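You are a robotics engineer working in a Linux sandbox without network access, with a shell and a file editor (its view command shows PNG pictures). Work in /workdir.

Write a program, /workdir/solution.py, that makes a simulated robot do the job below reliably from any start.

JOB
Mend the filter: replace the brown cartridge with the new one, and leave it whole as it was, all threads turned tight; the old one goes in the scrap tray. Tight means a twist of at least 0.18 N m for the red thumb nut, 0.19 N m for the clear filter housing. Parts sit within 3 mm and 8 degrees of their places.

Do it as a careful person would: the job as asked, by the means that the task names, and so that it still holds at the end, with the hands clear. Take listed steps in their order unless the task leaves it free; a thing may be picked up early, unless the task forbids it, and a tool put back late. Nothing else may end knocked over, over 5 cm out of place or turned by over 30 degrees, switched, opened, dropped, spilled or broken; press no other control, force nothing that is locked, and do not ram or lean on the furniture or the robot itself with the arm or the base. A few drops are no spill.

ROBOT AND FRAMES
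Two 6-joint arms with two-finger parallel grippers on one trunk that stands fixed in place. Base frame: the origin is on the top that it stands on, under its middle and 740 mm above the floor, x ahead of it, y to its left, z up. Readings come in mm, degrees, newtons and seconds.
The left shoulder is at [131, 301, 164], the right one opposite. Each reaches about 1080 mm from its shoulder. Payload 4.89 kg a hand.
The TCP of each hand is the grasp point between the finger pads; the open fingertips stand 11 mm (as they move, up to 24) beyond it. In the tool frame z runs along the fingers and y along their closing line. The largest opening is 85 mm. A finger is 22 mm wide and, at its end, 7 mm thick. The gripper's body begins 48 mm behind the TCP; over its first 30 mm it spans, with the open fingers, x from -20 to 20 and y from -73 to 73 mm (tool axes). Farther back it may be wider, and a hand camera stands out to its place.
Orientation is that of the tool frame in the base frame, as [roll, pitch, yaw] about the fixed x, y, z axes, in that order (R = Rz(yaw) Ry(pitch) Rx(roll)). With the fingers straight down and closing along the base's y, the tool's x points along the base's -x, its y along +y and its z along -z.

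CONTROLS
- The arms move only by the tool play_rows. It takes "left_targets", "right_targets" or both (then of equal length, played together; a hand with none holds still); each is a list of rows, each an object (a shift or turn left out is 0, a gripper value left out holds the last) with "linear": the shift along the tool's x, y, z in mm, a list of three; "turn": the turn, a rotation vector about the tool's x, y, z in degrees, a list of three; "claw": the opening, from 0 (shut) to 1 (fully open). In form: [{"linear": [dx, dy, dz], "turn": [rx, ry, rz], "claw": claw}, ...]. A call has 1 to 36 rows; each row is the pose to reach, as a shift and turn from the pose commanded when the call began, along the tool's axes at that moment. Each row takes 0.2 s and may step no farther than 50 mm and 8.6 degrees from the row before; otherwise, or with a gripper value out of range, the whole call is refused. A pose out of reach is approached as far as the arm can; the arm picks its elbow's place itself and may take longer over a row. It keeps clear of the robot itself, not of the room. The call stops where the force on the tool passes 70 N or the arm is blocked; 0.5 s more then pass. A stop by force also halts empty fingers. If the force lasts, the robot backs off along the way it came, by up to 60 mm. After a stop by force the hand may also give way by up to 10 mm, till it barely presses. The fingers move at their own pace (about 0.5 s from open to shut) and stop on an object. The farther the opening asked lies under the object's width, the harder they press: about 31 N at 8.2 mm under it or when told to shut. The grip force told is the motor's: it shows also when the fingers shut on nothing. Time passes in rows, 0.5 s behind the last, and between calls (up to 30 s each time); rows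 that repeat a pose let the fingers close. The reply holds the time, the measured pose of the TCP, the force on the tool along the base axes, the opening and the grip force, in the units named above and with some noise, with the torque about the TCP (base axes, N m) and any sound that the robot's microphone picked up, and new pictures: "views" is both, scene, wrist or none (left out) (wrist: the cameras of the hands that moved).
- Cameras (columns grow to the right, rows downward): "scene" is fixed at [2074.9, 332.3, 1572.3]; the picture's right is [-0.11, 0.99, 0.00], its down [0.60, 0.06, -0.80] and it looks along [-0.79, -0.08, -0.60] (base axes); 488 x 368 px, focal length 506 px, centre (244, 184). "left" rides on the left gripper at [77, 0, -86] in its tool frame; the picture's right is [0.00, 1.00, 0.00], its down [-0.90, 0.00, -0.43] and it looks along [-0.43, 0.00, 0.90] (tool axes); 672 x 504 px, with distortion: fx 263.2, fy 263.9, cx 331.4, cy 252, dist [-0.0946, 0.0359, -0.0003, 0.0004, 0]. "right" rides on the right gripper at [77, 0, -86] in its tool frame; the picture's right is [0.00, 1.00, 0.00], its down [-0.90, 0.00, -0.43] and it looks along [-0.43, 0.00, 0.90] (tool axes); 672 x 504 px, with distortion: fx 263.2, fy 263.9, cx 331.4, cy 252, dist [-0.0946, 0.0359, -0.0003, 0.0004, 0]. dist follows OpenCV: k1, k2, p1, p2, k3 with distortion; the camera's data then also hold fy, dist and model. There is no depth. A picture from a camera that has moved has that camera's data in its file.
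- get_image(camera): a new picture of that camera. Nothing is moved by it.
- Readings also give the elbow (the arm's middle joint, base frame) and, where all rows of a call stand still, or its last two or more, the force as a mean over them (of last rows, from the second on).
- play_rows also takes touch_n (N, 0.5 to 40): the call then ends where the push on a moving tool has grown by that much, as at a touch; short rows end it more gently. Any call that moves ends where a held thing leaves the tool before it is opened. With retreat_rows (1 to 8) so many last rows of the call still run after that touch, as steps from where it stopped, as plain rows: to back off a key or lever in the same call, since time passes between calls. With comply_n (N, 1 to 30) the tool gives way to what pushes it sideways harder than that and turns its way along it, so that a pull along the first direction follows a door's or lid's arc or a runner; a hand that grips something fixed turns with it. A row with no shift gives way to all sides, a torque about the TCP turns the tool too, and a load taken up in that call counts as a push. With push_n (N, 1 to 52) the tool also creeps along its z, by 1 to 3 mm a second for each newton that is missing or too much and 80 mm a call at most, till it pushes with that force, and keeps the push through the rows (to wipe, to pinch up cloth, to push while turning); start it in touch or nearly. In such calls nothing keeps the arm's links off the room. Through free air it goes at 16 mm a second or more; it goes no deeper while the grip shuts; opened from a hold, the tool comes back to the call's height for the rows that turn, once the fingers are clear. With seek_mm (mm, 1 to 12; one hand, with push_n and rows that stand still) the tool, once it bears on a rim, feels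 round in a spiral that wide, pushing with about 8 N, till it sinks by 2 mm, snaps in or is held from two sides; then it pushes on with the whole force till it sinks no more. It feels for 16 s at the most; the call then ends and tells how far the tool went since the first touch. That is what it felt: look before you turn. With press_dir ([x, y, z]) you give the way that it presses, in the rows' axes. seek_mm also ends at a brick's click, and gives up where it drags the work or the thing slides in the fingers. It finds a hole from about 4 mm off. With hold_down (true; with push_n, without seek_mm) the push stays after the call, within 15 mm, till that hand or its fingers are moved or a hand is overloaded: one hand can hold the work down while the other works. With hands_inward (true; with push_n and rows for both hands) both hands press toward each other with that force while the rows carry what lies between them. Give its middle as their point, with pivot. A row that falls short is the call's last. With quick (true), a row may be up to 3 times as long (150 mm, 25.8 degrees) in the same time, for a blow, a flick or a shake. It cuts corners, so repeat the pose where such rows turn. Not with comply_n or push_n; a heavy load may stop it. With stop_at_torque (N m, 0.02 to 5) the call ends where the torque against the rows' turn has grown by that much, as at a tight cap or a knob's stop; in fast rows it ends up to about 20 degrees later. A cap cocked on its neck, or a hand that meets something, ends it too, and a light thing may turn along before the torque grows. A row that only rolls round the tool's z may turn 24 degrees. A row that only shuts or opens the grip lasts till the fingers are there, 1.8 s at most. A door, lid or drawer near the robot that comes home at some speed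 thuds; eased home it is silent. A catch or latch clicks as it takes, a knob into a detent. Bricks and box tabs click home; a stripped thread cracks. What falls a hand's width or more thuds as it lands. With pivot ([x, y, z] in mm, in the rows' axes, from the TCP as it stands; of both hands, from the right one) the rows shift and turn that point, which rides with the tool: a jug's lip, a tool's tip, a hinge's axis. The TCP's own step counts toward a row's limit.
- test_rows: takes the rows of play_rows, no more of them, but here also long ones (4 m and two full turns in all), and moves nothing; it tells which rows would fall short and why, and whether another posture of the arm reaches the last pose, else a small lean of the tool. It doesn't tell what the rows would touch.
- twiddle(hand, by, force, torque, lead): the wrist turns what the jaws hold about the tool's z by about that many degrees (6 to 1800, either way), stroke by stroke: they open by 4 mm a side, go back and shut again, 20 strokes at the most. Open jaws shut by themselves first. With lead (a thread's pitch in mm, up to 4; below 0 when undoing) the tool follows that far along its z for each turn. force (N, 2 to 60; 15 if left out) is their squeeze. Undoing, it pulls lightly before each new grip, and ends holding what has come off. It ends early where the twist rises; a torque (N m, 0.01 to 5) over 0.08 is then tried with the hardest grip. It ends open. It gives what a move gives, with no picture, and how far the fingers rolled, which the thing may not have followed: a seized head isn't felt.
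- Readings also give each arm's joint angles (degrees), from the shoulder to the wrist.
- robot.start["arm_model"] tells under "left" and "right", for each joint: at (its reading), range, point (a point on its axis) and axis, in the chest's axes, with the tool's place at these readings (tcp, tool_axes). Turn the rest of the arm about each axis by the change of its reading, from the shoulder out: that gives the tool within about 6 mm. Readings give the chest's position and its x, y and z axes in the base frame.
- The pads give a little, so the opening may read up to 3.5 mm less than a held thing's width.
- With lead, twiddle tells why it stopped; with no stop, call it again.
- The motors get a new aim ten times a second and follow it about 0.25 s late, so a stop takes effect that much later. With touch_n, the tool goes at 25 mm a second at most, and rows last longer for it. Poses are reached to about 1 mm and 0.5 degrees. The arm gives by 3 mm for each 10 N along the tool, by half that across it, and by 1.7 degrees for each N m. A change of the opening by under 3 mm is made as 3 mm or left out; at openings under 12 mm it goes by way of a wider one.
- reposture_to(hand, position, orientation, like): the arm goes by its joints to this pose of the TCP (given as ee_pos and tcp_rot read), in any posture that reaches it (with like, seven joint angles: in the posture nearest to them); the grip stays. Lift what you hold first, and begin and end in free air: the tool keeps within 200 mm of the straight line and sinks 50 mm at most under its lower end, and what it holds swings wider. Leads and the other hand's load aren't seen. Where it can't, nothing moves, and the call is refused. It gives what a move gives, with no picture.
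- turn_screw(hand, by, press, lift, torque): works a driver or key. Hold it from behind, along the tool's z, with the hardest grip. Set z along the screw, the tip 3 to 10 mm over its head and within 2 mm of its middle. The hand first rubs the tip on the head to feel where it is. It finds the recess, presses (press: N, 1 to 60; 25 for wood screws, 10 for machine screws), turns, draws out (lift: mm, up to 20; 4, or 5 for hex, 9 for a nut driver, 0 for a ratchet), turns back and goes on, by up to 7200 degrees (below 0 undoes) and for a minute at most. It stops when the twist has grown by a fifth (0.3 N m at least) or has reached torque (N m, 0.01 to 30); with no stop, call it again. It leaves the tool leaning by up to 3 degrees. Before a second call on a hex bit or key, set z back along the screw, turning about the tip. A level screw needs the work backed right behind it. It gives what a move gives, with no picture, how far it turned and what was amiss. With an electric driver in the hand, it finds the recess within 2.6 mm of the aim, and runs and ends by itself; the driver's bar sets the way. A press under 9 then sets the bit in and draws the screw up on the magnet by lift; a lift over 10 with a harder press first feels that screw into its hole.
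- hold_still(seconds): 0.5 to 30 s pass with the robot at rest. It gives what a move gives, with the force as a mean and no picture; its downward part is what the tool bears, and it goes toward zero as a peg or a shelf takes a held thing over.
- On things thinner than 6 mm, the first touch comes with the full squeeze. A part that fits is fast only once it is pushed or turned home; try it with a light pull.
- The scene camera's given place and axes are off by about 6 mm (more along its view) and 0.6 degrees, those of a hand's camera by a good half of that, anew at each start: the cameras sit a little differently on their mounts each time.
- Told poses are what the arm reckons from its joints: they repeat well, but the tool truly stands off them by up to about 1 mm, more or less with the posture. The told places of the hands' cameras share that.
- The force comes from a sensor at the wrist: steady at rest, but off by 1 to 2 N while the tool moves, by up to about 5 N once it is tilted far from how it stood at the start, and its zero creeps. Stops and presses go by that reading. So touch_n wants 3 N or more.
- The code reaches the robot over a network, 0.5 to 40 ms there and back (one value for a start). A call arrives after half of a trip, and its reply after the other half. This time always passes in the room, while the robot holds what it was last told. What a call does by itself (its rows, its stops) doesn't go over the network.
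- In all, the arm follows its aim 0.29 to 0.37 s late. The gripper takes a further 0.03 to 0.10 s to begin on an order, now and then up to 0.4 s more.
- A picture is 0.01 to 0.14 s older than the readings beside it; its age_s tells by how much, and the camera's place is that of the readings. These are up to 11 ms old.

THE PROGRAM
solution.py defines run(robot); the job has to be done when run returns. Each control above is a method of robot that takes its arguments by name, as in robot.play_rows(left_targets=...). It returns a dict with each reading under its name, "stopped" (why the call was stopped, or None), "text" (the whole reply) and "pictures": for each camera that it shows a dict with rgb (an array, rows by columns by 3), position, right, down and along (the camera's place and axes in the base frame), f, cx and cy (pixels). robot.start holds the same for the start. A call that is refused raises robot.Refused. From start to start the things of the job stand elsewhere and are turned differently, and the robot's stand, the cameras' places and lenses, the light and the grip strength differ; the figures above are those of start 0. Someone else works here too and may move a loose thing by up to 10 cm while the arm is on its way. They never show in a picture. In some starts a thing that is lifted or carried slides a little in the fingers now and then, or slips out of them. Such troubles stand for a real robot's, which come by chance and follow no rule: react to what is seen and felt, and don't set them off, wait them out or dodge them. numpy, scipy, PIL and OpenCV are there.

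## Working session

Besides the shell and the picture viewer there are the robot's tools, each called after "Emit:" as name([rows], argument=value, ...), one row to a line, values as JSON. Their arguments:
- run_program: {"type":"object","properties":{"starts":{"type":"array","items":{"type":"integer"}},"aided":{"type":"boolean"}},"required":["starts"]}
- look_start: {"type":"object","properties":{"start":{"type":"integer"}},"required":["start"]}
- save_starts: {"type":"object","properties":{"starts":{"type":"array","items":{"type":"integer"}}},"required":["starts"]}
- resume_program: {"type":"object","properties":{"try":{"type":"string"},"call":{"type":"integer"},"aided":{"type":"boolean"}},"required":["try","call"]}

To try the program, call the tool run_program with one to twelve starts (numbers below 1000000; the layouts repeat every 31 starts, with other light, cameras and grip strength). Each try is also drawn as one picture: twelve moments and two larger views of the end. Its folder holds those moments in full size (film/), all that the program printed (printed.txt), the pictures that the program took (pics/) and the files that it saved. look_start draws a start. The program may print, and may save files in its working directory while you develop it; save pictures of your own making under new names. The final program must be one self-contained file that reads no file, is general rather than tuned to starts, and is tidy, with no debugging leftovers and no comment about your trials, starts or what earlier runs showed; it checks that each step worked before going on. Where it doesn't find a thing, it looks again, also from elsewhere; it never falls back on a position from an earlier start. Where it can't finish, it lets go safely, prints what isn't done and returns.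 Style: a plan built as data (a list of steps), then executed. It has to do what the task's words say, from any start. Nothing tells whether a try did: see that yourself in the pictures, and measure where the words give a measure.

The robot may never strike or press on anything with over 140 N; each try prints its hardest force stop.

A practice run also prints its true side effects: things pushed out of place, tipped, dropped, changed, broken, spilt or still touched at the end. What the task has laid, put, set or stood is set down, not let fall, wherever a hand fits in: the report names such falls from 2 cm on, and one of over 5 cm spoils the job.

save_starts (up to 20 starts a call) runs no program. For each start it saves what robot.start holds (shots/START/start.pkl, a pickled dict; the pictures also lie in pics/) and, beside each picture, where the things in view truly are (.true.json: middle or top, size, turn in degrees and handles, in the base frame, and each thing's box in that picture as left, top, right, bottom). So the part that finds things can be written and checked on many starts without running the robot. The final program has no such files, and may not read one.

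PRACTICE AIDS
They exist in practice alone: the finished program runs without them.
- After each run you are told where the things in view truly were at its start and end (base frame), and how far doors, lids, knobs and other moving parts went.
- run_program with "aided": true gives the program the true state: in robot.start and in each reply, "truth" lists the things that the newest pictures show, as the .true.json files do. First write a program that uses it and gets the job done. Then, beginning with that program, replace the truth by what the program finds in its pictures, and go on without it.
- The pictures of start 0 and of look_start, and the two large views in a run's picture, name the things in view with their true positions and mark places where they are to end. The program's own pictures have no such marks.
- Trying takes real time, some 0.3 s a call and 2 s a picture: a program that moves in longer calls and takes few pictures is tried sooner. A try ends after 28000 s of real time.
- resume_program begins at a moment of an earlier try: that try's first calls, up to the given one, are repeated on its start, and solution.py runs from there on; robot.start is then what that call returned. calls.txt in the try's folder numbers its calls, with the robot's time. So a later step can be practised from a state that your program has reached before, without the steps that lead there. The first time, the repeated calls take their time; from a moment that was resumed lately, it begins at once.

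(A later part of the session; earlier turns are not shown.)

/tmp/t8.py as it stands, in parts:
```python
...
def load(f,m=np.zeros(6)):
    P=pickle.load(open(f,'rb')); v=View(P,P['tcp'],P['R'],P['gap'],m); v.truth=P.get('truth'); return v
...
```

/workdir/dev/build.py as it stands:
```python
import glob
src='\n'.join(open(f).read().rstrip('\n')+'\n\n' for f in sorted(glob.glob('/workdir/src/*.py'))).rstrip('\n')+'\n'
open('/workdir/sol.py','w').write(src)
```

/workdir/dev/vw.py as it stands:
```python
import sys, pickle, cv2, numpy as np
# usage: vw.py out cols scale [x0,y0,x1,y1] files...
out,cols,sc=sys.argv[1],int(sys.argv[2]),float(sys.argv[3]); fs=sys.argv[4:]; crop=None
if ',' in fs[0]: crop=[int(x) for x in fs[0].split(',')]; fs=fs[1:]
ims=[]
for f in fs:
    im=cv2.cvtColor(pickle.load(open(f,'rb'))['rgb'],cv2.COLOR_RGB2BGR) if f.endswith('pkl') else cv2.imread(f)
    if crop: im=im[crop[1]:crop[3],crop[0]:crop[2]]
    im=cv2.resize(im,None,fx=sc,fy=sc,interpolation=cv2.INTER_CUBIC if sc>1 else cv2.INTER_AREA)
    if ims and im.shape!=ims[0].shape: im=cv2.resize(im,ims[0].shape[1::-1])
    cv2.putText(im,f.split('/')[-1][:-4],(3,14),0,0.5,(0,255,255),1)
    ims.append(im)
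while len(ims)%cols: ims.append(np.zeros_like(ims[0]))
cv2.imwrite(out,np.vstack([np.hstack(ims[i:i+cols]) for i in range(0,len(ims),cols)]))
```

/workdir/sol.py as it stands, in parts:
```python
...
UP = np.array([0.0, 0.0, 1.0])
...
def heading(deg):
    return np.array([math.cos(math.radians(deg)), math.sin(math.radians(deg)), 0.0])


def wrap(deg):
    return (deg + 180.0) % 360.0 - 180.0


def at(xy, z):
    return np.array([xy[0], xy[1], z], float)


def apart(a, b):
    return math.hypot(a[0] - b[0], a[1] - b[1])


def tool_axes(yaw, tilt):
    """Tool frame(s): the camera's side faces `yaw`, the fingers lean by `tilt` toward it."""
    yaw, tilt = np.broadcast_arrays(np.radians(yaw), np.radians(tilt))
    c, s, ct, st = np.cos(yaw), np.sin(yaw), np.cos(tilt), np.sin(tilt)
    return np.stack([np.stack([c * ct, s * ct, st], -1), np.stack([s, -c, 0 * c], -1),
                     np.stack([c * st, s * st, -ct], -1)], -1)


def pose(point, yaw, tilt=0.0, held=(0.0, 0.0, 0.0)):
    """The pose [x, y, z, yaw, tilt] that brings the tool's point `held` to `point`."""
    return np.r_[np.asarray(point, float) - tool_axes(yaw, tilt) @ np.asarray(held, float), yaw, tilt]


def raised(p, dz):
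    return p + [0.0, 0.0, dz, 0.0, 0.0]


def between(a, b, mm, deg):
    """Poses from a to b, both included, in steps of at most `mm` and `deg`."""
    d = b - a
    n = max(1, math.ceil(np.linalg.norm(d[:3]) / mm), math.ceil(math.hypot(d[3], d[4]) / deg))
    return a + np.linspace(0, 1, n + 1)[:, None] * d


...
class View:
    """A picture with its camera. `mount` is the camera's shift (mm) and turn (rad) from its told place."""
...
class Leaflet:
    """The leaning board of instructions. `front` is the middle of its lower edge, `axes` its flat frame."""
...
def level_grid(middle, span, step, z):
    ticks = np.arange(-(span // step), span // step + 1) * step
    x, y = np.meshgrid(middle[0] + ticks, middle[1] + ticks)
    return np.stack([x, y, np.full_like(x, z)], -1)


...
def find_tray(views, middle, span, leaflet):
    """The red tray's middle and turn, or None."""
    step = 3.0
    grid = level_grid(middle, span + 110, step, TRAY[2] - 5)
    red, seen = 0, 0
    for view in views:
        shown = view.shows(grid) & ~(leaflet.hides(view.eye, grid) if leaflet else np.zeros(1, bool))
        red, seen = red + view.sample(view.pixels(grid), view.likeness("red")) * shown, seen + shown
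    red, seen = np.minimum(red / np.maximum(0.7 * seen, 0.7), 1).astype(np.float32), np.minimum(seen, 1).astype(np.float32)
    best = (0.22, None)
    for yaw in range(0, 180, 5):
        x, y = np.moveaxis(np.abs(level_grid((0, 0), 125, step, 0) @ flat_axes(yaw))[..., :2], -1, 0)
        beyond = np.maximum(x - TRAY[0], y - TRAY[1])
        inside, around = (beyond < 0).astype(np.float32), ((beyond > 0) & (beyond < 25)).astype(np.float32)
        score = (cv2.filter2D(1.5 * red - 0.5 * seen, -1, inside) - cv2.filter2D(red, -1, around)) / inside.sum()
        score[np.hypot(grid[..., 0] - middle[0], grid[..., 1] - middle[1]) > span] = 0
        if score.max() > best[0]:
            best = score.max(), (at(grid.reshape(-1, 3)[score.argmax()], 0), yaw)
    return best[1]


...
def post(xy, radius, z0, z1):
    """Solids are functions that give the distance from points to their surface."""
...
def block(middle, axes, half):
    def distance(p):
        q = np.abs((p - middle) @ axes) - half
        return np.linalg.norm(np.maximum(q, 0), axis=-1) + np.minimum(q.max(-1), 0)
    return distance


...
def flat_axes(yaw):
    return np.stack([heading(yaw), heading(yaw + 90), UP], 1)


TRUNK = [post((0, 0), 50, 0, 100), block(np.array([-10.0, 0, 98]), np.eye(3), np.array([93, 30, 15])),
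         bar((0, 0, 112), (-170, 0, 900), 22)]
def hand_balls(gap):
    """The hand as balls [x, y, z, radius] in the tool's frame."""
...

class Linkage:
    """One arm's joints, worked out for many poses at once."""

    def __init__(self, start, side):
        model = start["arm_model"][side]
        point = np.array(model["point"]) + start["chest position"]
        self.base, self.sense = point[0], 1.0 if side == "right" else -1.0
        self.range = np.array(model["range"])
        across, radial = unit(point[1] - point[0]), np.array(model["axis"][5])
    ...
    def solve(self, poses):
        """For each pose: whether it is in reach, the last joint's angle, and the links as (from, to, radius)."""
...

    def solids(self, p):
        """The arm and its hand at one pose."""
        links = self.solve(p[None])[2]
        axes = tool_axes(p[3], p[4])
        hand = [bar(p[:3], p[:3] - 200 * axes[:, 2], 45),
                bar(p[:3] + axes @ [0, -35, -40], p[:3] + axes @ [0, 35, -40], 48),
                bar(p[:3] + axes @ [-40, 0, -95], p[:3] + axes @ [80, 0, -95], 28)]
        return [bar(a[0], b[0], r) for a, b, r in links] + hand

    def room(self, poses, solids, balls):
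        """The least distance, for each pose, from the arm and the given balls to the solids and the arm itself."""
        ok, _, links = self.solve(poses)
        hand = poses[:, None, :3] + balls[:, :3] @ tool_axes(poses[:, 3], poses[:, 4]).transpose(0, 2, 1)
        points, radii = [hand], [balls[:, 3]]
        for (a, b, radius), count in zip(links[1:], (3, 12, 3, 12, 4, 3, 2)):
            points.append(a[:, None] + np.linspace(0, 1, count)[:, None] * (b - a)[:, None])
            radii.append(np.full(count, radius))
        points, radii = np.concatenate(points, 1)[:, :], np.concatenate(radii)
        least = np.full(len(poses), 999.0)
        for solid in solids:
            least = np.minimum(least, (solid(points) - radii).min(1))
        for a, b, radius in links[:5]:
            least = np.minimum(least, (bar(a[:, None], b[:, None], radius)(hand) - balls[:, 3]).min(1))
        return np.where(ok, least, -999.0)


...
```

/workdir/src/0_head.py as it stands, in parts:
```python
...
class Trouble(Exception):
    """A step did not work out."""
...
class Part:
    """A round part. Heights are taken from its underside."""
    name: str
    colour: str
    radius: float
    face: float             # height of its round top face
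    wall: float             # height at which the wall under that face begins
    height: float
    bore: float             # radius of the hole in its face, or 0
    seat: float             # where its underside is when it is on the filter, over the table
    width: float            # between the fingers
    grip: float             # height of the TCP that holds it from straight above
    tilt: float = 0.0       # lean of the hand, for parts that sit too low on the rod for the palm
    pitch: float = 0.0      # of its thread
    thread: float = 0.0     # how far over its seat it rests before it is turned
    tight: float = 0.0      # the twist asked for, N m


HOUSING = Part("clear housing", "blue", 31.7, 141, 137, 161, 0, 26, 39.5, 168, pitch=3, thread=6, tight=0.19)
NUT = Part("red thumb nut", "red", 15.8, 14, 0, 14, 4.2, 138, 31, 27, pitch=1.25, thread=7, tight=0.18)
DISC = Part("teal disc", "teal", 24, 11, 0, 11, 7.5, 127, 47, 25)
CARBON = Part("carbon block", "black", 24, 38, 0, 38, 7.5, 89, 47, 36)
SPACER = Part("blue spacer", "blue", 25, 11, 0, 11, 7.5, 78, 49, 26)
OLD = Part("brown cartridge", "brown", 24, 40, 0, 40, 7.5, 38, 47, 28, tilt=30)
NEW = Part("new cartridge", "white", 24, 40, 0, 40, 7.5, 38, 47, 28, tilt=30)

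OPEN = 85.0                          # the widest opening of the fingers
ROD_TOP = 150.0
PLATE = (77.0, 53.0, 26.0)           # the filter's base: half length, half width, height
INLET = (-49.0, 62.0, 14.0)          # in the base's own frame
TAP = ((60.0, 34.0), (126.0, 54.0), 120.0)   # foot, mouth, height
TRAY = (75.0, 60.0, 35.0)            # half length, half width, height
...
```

```bash
cd /workdir; python3 - <<'E'
s=open('/workdir/src/b2_find.py').read()
s=s.replace("    step = 3.0\n    grid = level_grid(middle, span + 110","    step = 3.0 if span < 200 else 5.0\n    grid = level_grid(middle, span + 110")
open('/workdir/src/b2_find.py','w').write(s)
s=open('/workdir/src/0_head.py').read()
s=s.replace('''    tight: float = 0.0      # the twist asked for, N m
''','''    tight: float = 0.0      # the twist asked for, N m

    @property
    def opening(self):
        return self.width + 18

    @property
    def held(self):
        """The middle of its underside in the frame of the tool that holds it."""
        return tool_axes(0, self.tilt).T @ (-self.grip * UP) + [0, 0, 10 if self.tilt else 0]
''').replace('11, 7.5, 127, 47, 25)','11, 7.5, 127, 47, 24.5)').replace('138, 31, 27,','138, 31, 26.5,').replace('78, 49, 26)','78, 49, 25.5)')
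open('/workdir/src/0_head.py','w').write(s)
s=open('/workdir/src/c_room.py').read()
s=s.replace('''class Linkage:''','''def load_balls(part, held):
    """A held part as balls in the tool's frame."""
    up = tool_axes(0, part.tilt).T @ UP
    low, high = min(12, part.face / 2), max(part.face - 12, part.face / 2)
    return np.array([np.r_[held + h * up, part.radius + 2] for h in np.linspace(low, high, 2 + int(part.face / 20))])


class Linkage:''')
s=s.replace('''    def solids(self, p):
''','''    def swing(self, p):
        """The direction that the arm points in at this pose."""
        d = p[:3] - self.tool * tool_axes(p[3], p[4])[:, 2] - self.base
        return math.degrees(math.atan2(d[1], d[0]) - self.sense * math.asin(self.offset / math.hypot(d[0], d[1])))

    def wrist_at(self, swing, out, z):
        return at(self.base + out * heading(swing) + self.offset * heading(swing + 90 * self.sense), z)

    def solids(self, p):
''').replace("np.concatenate(points, 1)[:, :]","np.concatenate(points, 1)")
open('/workdir/src/c_room.py','w').write(s)
E
cat > src/d_arm.py <<'E'
# --------------------------------------------------------------------------- one arm

class Arm:
    """Moves one hand and keeps its readings, and the pose that it was last told."""

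    def __init__(self, robot, side):
        self.robot, self.side = robot, side
        self.linkage = Linkage(robot.start, side)
        self.mount = np.zeros(6)
        self.read(robot.start)
        self.told = np.r_[self.tcp, 180.0, 0.0]
        self.resync()

    def read(self, reply):
        get = lambda name: reply[f"{self.side}_{name}"]
        self.tcp = np.array(get("ee_pos"), float)
        self.axes = Rotation.from_euler("xyz", get("tcp_rot"), degrees=True).as_matrix()
        self.force = np.array(reply.get(f"{self.side}_mean force", get("wrist_force")), float)
        self.twist = get("ft_torque")[2]
        self.gap = get("finger_gap")
        self.stopped = reply["stopped"]

    def resync(self, share=1.0):
        """Bring the pose that counts as last told to the measured one, or a share of the way."""
        yaw = math.degrees(math.atan2(self.axes[0, 1], -self.axes[1, 1]))
        tilt = math.degrees(math.atan2(self.axes[2, 0], -self.axes[2, 2]))
        self.told = self.told + share * np.r_[self.tcp - self.told[:3], wrap(yaw - self.told[3]), tilt - self.told[4]]
        old = self.axes if share == 1 else self.told_axes
        turn = Rotation.from_matrix(old.T @ self.axes).as_rotvec()
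        self.told_axes = old @ Rotation.from_rotvec(share * turn).as_matrix()

    def off(self, p):
        """How far the hand is from a pose, in mm and in degrees."""
        turn = Rotation.from_matrix(self.axes.T @ tool_axes(p[3], p[4])).magnitude()
        return np.linalg.norm(self.tcp - p[:3]), math.degrees(turn)

    def play(self, poses, gap=None, **options):
        """Go through the poses, one a row; tell whether the last one was reached."""
        while len(poses):
            count = max(1, int(np.cumprod(np.abs(poses[:36, 3] - self.told[3]) < 179).sum()))
            part, poses = poses[:count], poses[count:]
            turns = Rotation.from_matrix(self.told_axes.T @ tool_axes(part[:, 3], part[:, 4])).as_rotvec(degrees=True)
            rows = [{"linear": ((p[:3] - self.told[:3]) @ self.told_axes).tolist(), "turn": turn.tolist()}
                    for p, turn in zip(part, turns)]
            if gap is not None:
                rows[0]["claw"] = min(1.0, gap / OPEN)
            self.read(self.robot.play_rows(**{f"{self.side}_targets": rows}, **options))
            mm, deg = self.off(part[-1])
            if self.stopped or mm > 6 or deg > 4:
                self.told = min([self.told, *part], key=lambda p: sum(self.off(p)))
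                self.resync()
                return False
            self.told, self.told_axes = part[-1].copy(), tool_axes(part[-1, 3], part[-1, 4])
            if "push_n" in options:
                self.resync()
        return True

    def line(self, goal, mm=35.0, deg=7.5, gap=None, **options):
        """A straight move that starts and ends gently."""
        shares = np.linspace(0, 1, len(between(self.told, goal, mm, deg)))
        if len(shares) > 2:
            shares = np.r_[0, shares[1] / 3, shares[1:-1], 1 - shares[1] / 3, 1]
        return self.play(self.told + shares[1:, None] * (goal - self.told), gap, **options)

    def follow(self, corners, gap=None):
        """Go through free air from corner to corner."""
        for corner in corners:
            if not self.line(corner, gap=gap):
                raise Trouble(f"the {self.side} arm was held up on its way")
            self.resync(0.4)

    def fingers(self, gap):
        self.play(np.array([self.told]), gap)

    def rest(self):
        self.read(self.robot.hold_still(seconds=0.5))

    def look(self):
        picture = self.robot.get_image(camera=self.side)["pictures"][self.side]
        return View(picture, self.tcp, self.axes, self.gap, self.mount)
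E
cat > src/e_scene.py <<'E'
# --------------------------------------------------------------------------- the table, and where there is room

YAWS = np.arange(0.0, 360.0, 10.0)
AMPLE, SCANT = 30.0, 6.0             # room that is enough, and the least that a move may have


class Scene:
    """What is known of the things on the table."""

    def __init__(self):
        self.leaflet = self.axis = self.turn = self.tray = None
        self.place = {}              # of each part that is not in the hand: the middle of its underside

    def on_rod(self, foot):
        return apart(foot, self.axis) < 8

    def solids(self, but=None):
        """All that is in the way, but for what stands right at the place `but`."""
        solids = TRUNK + (self.leaflet.solids() if self.leaflet else [])
        other = lambda foot: but is None or apart(foot, but) > 12
        if self.turn is not None:
            axes = flat_axes(self.turn)
            foot, mouth = (self.axis + axes @ at(p, TAP[2] / 2) for p in TAP[:2])
            lean = math.degrees(math.atan2(mouth[1] - foot[1], mouth[0] - foot[0]))
            solids += [block((foot + mouth) / 2, flat_axes(lean), [apart(foot, mouth) / 2 + 7, 7, TAP[2] / 2])]
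            if other(self.axis):
                solids += [block(self.axis, axes, PLATE), block(self.axis, axes, [PLATE[0] + 18, 12, 6]),
                           post(self.axis + axes @ INLET, 22, 0, 22), post(self.axis, 7, 0, ROD_TOP)]
        if self.tray:
            middle, axes = self.tray[0], flat_axes(self.tray[1])
            for s in (-1, 1):
                solids += [block(middle + s * (TRAY[0] - 2) * axes[:, 0], axes, [2, TRAY[1], TRAY[2]]),
                           block(middle + s * (TRAY[1] - 2) * axes[:, 1], axes, [TRAY[0], 2, TRAY[2]])]
        return solids + [standing(part, foot) for part, foot in self.place.items() if other(foot)]

    def hover(self, foot):
        """The place over `foot` to which a part is lifted before it is carried off."""
        return at(foot, ROD_TOP + 20 if self.on_rod(foot) else 100)

    def rooms(self, linkage, solids, part, foot):
        """For each of YAWS, the room that the hand has on its way down to a part at `foot`."""
        feet = np.linspace(foot, self.hover(foot), 5)
        poses = np.array([pose(f, yaw, part.tilt, part.held) for yaw in YAWS for f in feet])
        return linkage.room(poses, solids, hand_balls(part.opening)).reshape(len(YAWS), -1).min(1)

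    def stroke(self, linkage, others):
        """The yaws (low, high) between which the hand can roll over the filter, and its room there."""
        solids = self.solids(self.axis) + others
        rooms = np.minimum(*(self.rooms(linkage, solids, p, at(self.axis, p.seat)) for p in (HOUSING, NUT)))
        for count in (18, 15, 12, 9, 6):
            least = np.min([np.roll(rooms, -k) for k in range(count + 1)], 0)
            first = np.argmax(np.minimum(least, 60) + 0.2 * np.minimum(np.roll(least, 2), np.roll(least, -2)).clip(0, 60))
            if least[first] > 0.7 * AMPLE:
                break
        return YAWS[first], YAWS[first] + 10 * count, least[first]

    def duties(self):
        """The parts and places that the hand may still have to reach."""
        duties = [(part, at(self.axis, part.seat)) for part in (NEW, SPACER)]
        duties += [(part, foot) for part, foot in self.place.items() if not self.on_rod(foot) and part is not OLD]
        return duties + ([(OLD, at(self.tray[0], 4))] if self.tray else [])

    def spot(self, linkage, others, part, shunned=()):
        """A bare place near the filter for the part to wait, which leaves room for all the other work."""
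        duties = [(p, foot, self.rooms(linkage, self.solids(foot) + others, p, foot)) for p, foot in self.duties()]
        solids = self.solids() + others
        grid = level_grid(self.axis, 280, 20, 0).reshape(-1, 3)
        far = np.hypot(*(grid - self.axis)[:, :2].T)
        free = np.min([solid(grid + z * UP) for solid in solids for z in (4, 30, 100)], 0) - part.radius
        usable = (far < 270) & (far > (165 if part is HOUSING else 100)) & (free > 25)
        if self.tray:
            usable &= block(self.tray[0], flat_axes(self.tray[1]), TRAY)(grid) > 0
        best = (-np.inf, None)
        for i in sorted(np.flatnonzero(usable), key=lambda i: far[i] - 2 * min(free[i], 60)):
            if any(apart(grid[i], p) < 60 for p in shunned):
                continue
            own = roomiest(self.rooms(linkage, solids, part, grid[i]))
            score = min(own, AMPLE)
            for p, foot, rooms in duties:
                if score > best[0] and apart(foot, grid[i]) < 300:
                    after = roomiest(np.minimum(rooms, self.rooms(linkage, [standing(part, grid[i])], p, foot)))
                    score = min(score, after if after < roomiest(rooms) - 1 else AMPLE)
            best = max(best, (score, grid[i]), key=lambda b: b[0])
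            if score >= AMPLE:
                break
        if best[0] < SCANT:
            raise Trouble(f"there is no room to set the {part.name} down")
        return best[1]


def standing(part, foot):
    return post(foot, part.radius + 1, foot[2], foot[2] + part.height)


def roomiest(rooms):
    """The best room that holds for three neighbouring yaws."""
    return np.min([np.roll(rooms, k) for k in (-1, 0, 1)], 0).max()


def route(linkage, start, goal, solids, balls):
    """The corners of a short way with room, or None. The goal's yaw may be changed by a full turn."""
    turn = wrap(goal[3] - start[3])
    ends = [np.r_[goal[:3], start[3] + t, goal[4]] for t in (turn, turn - math.copysign(360, turn))]
    ways = []
    for end in ends:
        ways.append([end])
        for lift in (0, 50, 100, 170, 250):
            a, b = (raised(p, max(start[2], end[2]) + lift - p[2]) for p in (start, end))
            ways.append([a, b, end])
            ways += [[a, (a + b) / 2 + np.r_[r * heading(d), 0, 0], b, end] for r in (100, 220) for d in range(0, 360, 45)]
    wanted = min(0.8 * AMPLE, linkage.room(np.array([start, goal]), solids, balls).min() - 2)
    length = lambda way: np.linalg.norm(np.diff([start, *way], axis=0) * [1, 1, 1, 3, 3], axis=1).sum()
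    best = (SCANT, None)
    for way in sorted(ways, key=length):
        way = [b for a, b in zip([start] + way, way) if np.abs(b - a).max() > 1 or b is way[-1]]
        poses = np.concatenate([between(a, b, 20, 8) for a, b in zip([start] + way, way)])
        if linkage.solve(poses)[0].all():
            room = linkage.room(poses, solids, balls).min()
            if room >= wanted:
                return way
            best = max(best, (room, way), key=lambda b: b[0])
    return best[1]


def arrange(scene, worker, idle):
    """The way to a rest for the idle arm that leaves the worker most room, and how good that is."""
    swing, solids = idle.linkage.swing(idle.told), scene.solids()
    duties = [(p, foot, scene.rooms(worker.linkage, scene.solids(foot), p, foot)) for p, foot in scene.duties()]
    best = (-np.inf, None)
    for change in (0, 15, -15, 30, 45, -30, 60, 75, 90):
        aim = swing - idle.linkage.sense * change
        rest = pose(idle.linkage.wrist_at(aim, 400, 830), aim + 180, 0, (0, 0, -idle.linkage.tool))
        rest[3] = idle.told[3] + wrap(rest[3] - idle.told[3])
        way = [np.r_[rest[:3] + 0, rest[3:]]]
        own = idle.linkage.room(between(idle.told, rest, 20, 8), solids + worker.linkage.solids(worker.told), hand_balls(OPEN))
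        if own.min() < min(AMPLE, own[0] - 4):
            continue
        others = idle.linkage.solids(rest)
        low, high, room = scene.stroke(worker.linkage, others)
        rooms = [room] + [roomiest(np.minimum(r, scene.rooms(worker.linkage, others, p, foot))) for p, foot, r in duties]
        score = min(min(rooms), AMPLE) + 0.1 * np.minimum(rooms, 70).mean() + (high - low) / 30 - abs(change) / 60
        best = max(best, (score, way), key=lambda b: b[0])
    return best
E
python3 dev/build.py; cat > dev/plansim.py <<'E'
"""offline test of the planner on the true layouts"""
import sys; sys.path[:0]=['/workdir','/workdir/dev']
import pickle, glob, json, numpy as np, time, types
from sol import *
np.set_printoptions(precision=0,suppress=True,linewidth=200)
LEAF={0:(-208,59,39),1:(-312,-62,44),5:(-290,-150,64),18:(-187,-184,95),26:(-204,106,38)}
def layout(s):
    st=pickle.load(open(f'shots/{s}/start.pkl','rb')); T={}
    for c in ('scene','left','right'):
        for th in json.load(open(f'shots/{s}/pics/000_{c}.true.json'))['things']: T[th['name']]=th
    S=Scene(); h=T['clear filter housing']; S.axis=at(h['centre'],0); S.turn=h['yaw']; A=flat_axes(S.turn)
    for p in (HOUSING,NUT,DISC,CARBON,SPACER,OLD): S.place[p]=at(S.axis,p.seat)
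    S.place[NEW]=at(T['new cartridge']['centre'],0)
    t=T.get('filter scrap'); S.tray=(at(t['top'],0),t['yaw']) if t else (S.axis+A@[280,-80,0],S.turn)
    if 'leaflet' in T: L=(*T['leaflet']['centre'][:2],T['leaflet']['yaw'])
    elif s in LEAF: L=LEAF[s]
    else: L=(*(S.axis+A@[-290,300,0])[:2],S.turn)
    S.leaflet=Leaflet(at(L,0)-96.5*heading(L[2]+90),L[2],225)
    return st,S
def arms(st):
    R=types.SimpleNamespace(start=dict(st,stopped=None)); A=[Arm(R,s) for s in ('left','right')]
    for a in A:
        W=a.linkage.wrist_at(a.linkage.swing(a.told),480,700); a.told=pose(W,180+math.degrees(math.atan2(W[1],W[0]+400)),50,(0,0,-242))
    return A
if __name__=='__main__':
  for s in map(int,sys.argv[1:]):
    t0=time.time(); st,S=layout(s); A=arms(st)
    opts=[(arrange(S,w,i),w,i) for w,i in (A,A[::-1])]
    (sc,way),w,i=max(opts,key=lambda o:o[0][0]); sw=i.linkage.swing(i.told); i.told=way[-1]; others=i.linkage.solids(i.told)
    print(s,w.side,np.array([o[0][0] for o in opts]),'idle swing %.0f->%.0f'%(sw,i.linkage.swing(i.told)),'stroke',np.array(S.stroke(w.linkage,others)),end=' ')
    del S.place[HOUSING]
    for p in (HOUSING,NUT,DISC,CARBON,SPACER):
        S.place.pop(p,None)
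        try: S.place[p]=S.spot(w.linkage,others,p); print((S.place[p]-S.axis)[:2],end='')
        except Trouble as e: print('NOSPOT',end='')
    print(' rooms',np.array([S.rooms(w.linkage,S.solids(f)+others,p,f).max() for p,f in S.duties()]),'%.0fs'%(time.time()-t0))
E
(OMP_NUM_THREADS=1 python3 dev/plansim.py $(seq 0 15) > /tmp/a.txt 2>&1 &  OMP_NUM_THREADS=1 python3 dev/plansim.py $(seq 16 30) > /tmp/b.txt 2>&1; wait); cat /tmp/a.txt /tmp/b.txt
```

```text
0 right [30. 30.] idle swing 31->31 stroke [160. 340.  36.] [ 160. -120.][160.   0.][ -80. -220.][  80. -220.][240.  60.] rooms [43. 54. 39. 84. 36. 50. 44. 50. 23.] 42s
1 left [29. 24.] idle swing -40->-55 stroke [310. 490.  24.] [160. -60.][-160. -140.][  0. 220.][140.  80.][120. 200.] rooms [42. 32. 32. 84. 40. 44. 37. 35. 23.] 41s
2 right [29. 30.] idle swing -9->-9 stroke [160. 340.  36.] [ 120. -120.][ -20. -140.][200. -20.][ 40. 240.][-240. -120.] rooms [28. 30. 51. 84. 39. 44. 43. 44. 22.] 50s
3 right [31. 31.] idle swing -4->-4 stroke [160. 340.  36.] [-60. 160.][  40. -140.][160.  60.][ -60. -160.][-160. -120.] rooms [49. 54. 40. 76. 33. 51. 46. 42. 22.] 20s
4 left [31. 24.] idle swing 16->16 stroke [ 40. 220.  36.] [-120.  140.][140. -60.][ 60. 160.][-120. -120.][ 160. -160.] rooms [40. 54. 48. 84. 32. 55. 39. 44. 22.] 19s
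5 left [9. 8.] idle swing -21->-81 stroke [ 0. 60. 18.] [180. -20.][ -60. -160.][-140. -120.][160. 100.][  0. 260.] rooms [51.  6. 19. 84. 34. 33. 36. 49. 23.] 27s
6 right [31. 31.] idle swing 5->5 stroke [100. 280.  36.] [160. -60.][160.  60.][-120. -180.][ 180. -180.][160. 160.] rooms [40. 46. 50. 84. 37. 37. 39. 38. 22.] 40s
7 left [30. 25.] idle swing -39->-114 stroke [  0. 180.  36.] [180. -20.][-120. -120.][160. 100.][ 40. 220.][ 180. -160.] rooms [57. 54. 54. 84. 59. 36. 39. 52. 23.] 32s
8 left [11.  8.] idle swing 19->19 stroke [ 40. 220.  36.] [-160.   60.][120. 100.][ 120. -200.][  40. -260.][ 40. 140.] rooms [27. 52.  3. 84. 32. 35. 48. 27. 23.] 59s
9 right [24. 31.] idle swing 8->8 stroke [160. 340.  36.] [160. -60.][  80. -160.][-120. -180.][240.  40.][ 180. -180.] rooms [57. 54. 40. 84. 46. 43. 44. 39. 22.] 35s
10 right [-18. -17.] idle swing -38->-38 stroke [ 90. 270.  36.] [ 120. -120.][160.   0.][-180.  -20.][  0. 240.][240. -60.] rooms [ 22.  54. -21.  84.  40.  41.  44.  50.  23.] 31s
11 right [15. 27.] idle swing 35->50 stroke [110. 290.  36.] [140. 120.][140. -20.][ 160. -140.][  20. -220.][-180.  180.] rooms [43. 44. 44. 48. 42. 49. 42. 53. 20.] 29s
12 left [ 9. -2.] idle swing -33->-93 stroke [ 0. 60. 18.] [160. -60.][160.  60.][-120. -140.][-60. 260.][260.  20.] rooms [53.  6. 29. 84. 36. 46. 43. 44. 22.] 30s
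13 left [30. 30.] idle swing 20->20 stroke [  0. 180.  36.] [-60. 160.][  60. -120.][ -60. -160.][ 160. -140.][160.  60.] rooms [42. 49. 37. 62. 39. 57. 56. 44. 22.] 16s
14 right [-4. 20.] idle swing 17->77 stroke [160. 340.  36.] [ 120. -120.][-80. 120.][ -60. -160.][180.   0.][  40. -220.] rooms [42. 49. 16. 84. 42. 50. 53. 46. 22.] 18s
15 left [15. -3.] idle swing 0->0 stroke [ 40. 220.  36.] [-160.   60.][140. -60.][ 180. -160.][220. -80.][-260.    0.] rooms [19. 44. 46. 84. 39. 51. 22. 30. 15.] 28s
16 left [29. 24.] idle swing -25->-55 stroke [310. 490.  24.] [180.  40.][ -60. -160.][ 180. -100.][-160. -140.][  0. 220.] rooms [42. 32. 33. 84. 36. 39. 41. 44. 23.] 38s
17 left [30. 30.] idle swing 28->28 stroke [ 40. 220.  36.] [160. -60.][-140.   20.][ 120. -200.][-240.   60.][  40. -240.] rooms [33. 54. 41. 77. 35. 40. 56. 35. 23.] 41s
18 left [22. 12.] idle swing 0->0 stroke [330. 510.  31.] [160. -60.][120.  60.][  60. -160.][-160.  140.][220.  60.] rooms [20. 19. 66. 84. 38. 39. 46. 53. 23.] 30s
19 left [32. 22.] idle swing 27->27 stroke [ 40. 220.  36.] [160.  60.][120. -60.][  60. -160.][ -40. -160.][-160.  160.] rooms [58. 54. 50. 85. 38. 42. 42. 38. 23.] 18s
20 right [10. 19.] idle swing -38->-38 stroke [170. 350.  36.] [ 120. -120.][-160.  -60.][160.  60.][220. -40.][180. 160.] rooms [16. 52. 32. 60. 66. 41. 46. 41. 22.] 25s
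21 right [ 5. 31.] idle swing 21->21 stroke [160. 340.  36.] [ 120. -120.][160.  60.][220. -20.][140. 160.][-120. -220.] rooms [43. 54. 60. 84. 44. 54. 38. 38. 23.] 27s
22 right [31. 31.] idle swing 19->-11 stroke [100. 280.  36.] [160. -60.][160.  60.][ 80. 160.][-120.   20.][ 140. -180.] rooms [57. 54. 47. 82. 37. 51. 36. 36. 23.] 25s
23 left [30. 24.] idle swing -38->-53 stroke [  0. 180.  36.] [160. -60.][160.  60.][ 40. 220.][160. 160.][260.  20.] rooms [50. 54. 38. 83. 37. 39. 49. 44. 23.] 30s
24 left [31. 29.] idle swing 11->11 stroke [  0. 180.  36.] [120. 120.][160. -60.][-60. 160.][220.  20.][ 40. 220.] rooms [52. 54. 38. 65. 44. 48. 55. 46. 22.] 20s
25 right [15. 29.] idle swing 16->61 stroke [110. 290.  36.] [-140.  120.][ 200. -100.][-100. -240.][ 180. -200.][120. 100.] rooms [47. 44. 37. 48. 40. 43. 43. 26. 22.] 46s
26 right [ 1. 31.] idle swing 41->41 stroke [160. 340.  36.] [160. -60.][  40. -120.][160.  80.][ -40. -200.][260.  20.] rooms [43. 54. 49. 84. 35. 42. 56. 46. 22.] 23s
27 left [31. 24.] idle swing 4->19 stroke [ 40. 220.  36.] [180.   0.][-120. -120.][  0. 180.][ 160. -160.][  80. -240.] rooms [53. 54. 64. 49. 37. 47. 41. 49. 23.] 18s
28 right [30. 31.] idle swing -7->-7 stroke [ 80. 260.  36.] [120. 120.][ 100. -140.][220.  40.][ 200. -120.][ 80. 240.] rooms [52. 54. 31. 64. 37. 35. 40. 43. 22.] 25s
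29 left [31. 31.] idle swing -2->13 stroke [ 40. 220.  36.] [160. -60.][ 60. 160.][-40. 160.][  60. -220.][ 160. -180.] rooms [53. 54. 61. 58. 47. 40. 40. 37. 22.] 18s
30 right [31. 31.] idle swing 11->-4 stroke [100. 280.  36.] [ 140. -120.][ 80. 140.][  40. -220.][100. 240.][-120.   20.] rooms [53. 54. 37. 67. 38. 40. 52. 30. 23.] 38s
```

```bash
cd /workdir; cat > /tmp/t9.py <<'E'
import sys; sys.path[:0]=['/workdir','/workdir/dev']
from plansim import *
for s in (5,12,20,18,15):
    st,S=layout(s); A=arms(st)
    for p in (HOUSING,NUT,DISC,CARBON,SPACER,OLD): del S.place[p]
    for a in A:
        print(s,a.side)
        for p,f in S.duties():
            sol=S.solids(f); R=np.array([S.rooms(a.linkage,[x],p,f) for x in sol]); k=R.min(0).argmax()
            print('   ',p.name,f,'yaw',YAWS[k],'room',round(R[:,k].min()),'solid',R[:,k].argmin(),'self',round(S.rooms(a.linkage,[],p,f)[k]))
E
python3 /tmp/t9.py; python3 dev/vw.py dev/z.png 3 1 runs/015_start80/v01[457]*.pkl runs/015_start67/v004.pkl runs/015_start67/v010.pkl shots/10/pics/000_scene.png
```

```text
5 left
    new cartridge [  50. -120.   38.] yaw 80.0 room 51 solid 10 self 78
    blue spacer [  50. -120.   78.] yaw 10.0 room 6 solid 2 self 84
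    new cartridge [  92. -209.    0.] yaw 130.0 room 25 solid 6 self 90
    brown cartridge [235. 127.   4.] yaw 160.0 room 23 solid 10 self 88
5 right
    new cartridge [  50. -120.   38.] yaw 20.0 room 16 solid 0 self 67
    blue spacer [  50. -120.   78.] yaw 260.0 room 52 solid 0 self 84
    new cartridge [  92. -209.    0.] yaw 330.0 room 12 solid 9 self 56
    brown cartridge [235. 127.   4.] yaw 160.0 room 23 solid 10 self 100
12 left
    new cartridge [  50. -120.   38.] yaw 80.0 room 53 solid 0 self 78
    blue spacer [  50. -120.   78.] yaw 10.0 room 6 solid 2 self 84
    new cartridge [  53. -286.    0.] yaw 160.0 room 40 solid 2 self 98
    brown cartridge [166.  89.   4.] yaw 130.0 room 22 solid 12 self 84
12 right
    new cartridge [  50. -120.   38.] yaw 20.0 room 16 solid 0 self 67
    blue spacer [  50. -120.   78.] yaw 260.0 room 52 solid 0 self 84
    new cartridge [  53. -286.    0.] yaw 290.0 room 24 solid 0 self 24
    brown cartridge [166.  89.   4.] yaw 300.0 room 22 solid 12 self 64
20 left
    new cartridge [  50. -120.   38.] yaw 80.0 room 53 solid 0 self 79
    blue spacer [  50. -120.   78.] yaw 10.0 room 6 solid 2 self 84
    new cartridge [  19. -266.    0.] yaw 230.0 room 32 solid 6 self 99
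    brown cartridge [125. 147.   4.] yaw 160.0 room 22 solid 12 self 90
20 right
    new cartridge [  50. -120.   38.] yaw 20.0 room 16 solid 0 self 67
    blue spacer [  50. -120.   78.] yaw 260.0 room 52 solid 0 self 84
    new cartridge [  19. -266.    0.] yaw 280.0 room 36 solid 9 self 36
    brown cartridge [125. 147.   4.] yaw 160.0 room 22 solid 12 self 101
18 left
    new cartridge [120.   0.  38.] yaw 170.0 room 20 solid 1 self 96
    blue spacer [120.   0.  78.] yaw 350.0 room 19 solid 1 self 84
    new cartridge [ 295. -192.    0.] yaw 220.0 room 101 solid 0 self 101
    brown cartridge [183. 258.   4.] yaw 180.0 room 23 solid 12 self 36
18 right
    new cartridge [120.   0.  38.] yaw 170.0 room 20 solid 1 self 99
    blue spacer [120.   0.  78.] yaw 0.0 room 8 solid 3 self 84
    new cartridge [ 295. -192.    0.] yaw 110.0 room 100 solid 0 self 100
    brown cartridge [183. 258.   4.] yaw 150.0 room 16 solid 3 self 101
15 left
    new cartridge [130. 100.  38.] yaw 230.0 room 19 solid 5 self 88
    blue spacer [130. 100.  78.] yaw 100.0 room 44 solid 5 self 84
    new cartridge [110. 271.   0.] yaw 70.0 room 47 solid 6 self 47
    brown cartridge [ 163. -107.    4.] yaw 40.0 room 21 solid 12 self 55
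15 right
    new cartridge [130. 100.  38.] yaw 290.0 room 47 solid 1 self 74
    blue spacer [130. 100.  78.] yaw 100.0 room 44 solid 5 self 84
    new cartridge [110. 271.   0.] yaw 210.0 room 40 solid 7 self 95
    brown cartridge [ 163. -107.    4.] yaw 10.0 room 21 solid 10 self 69
```

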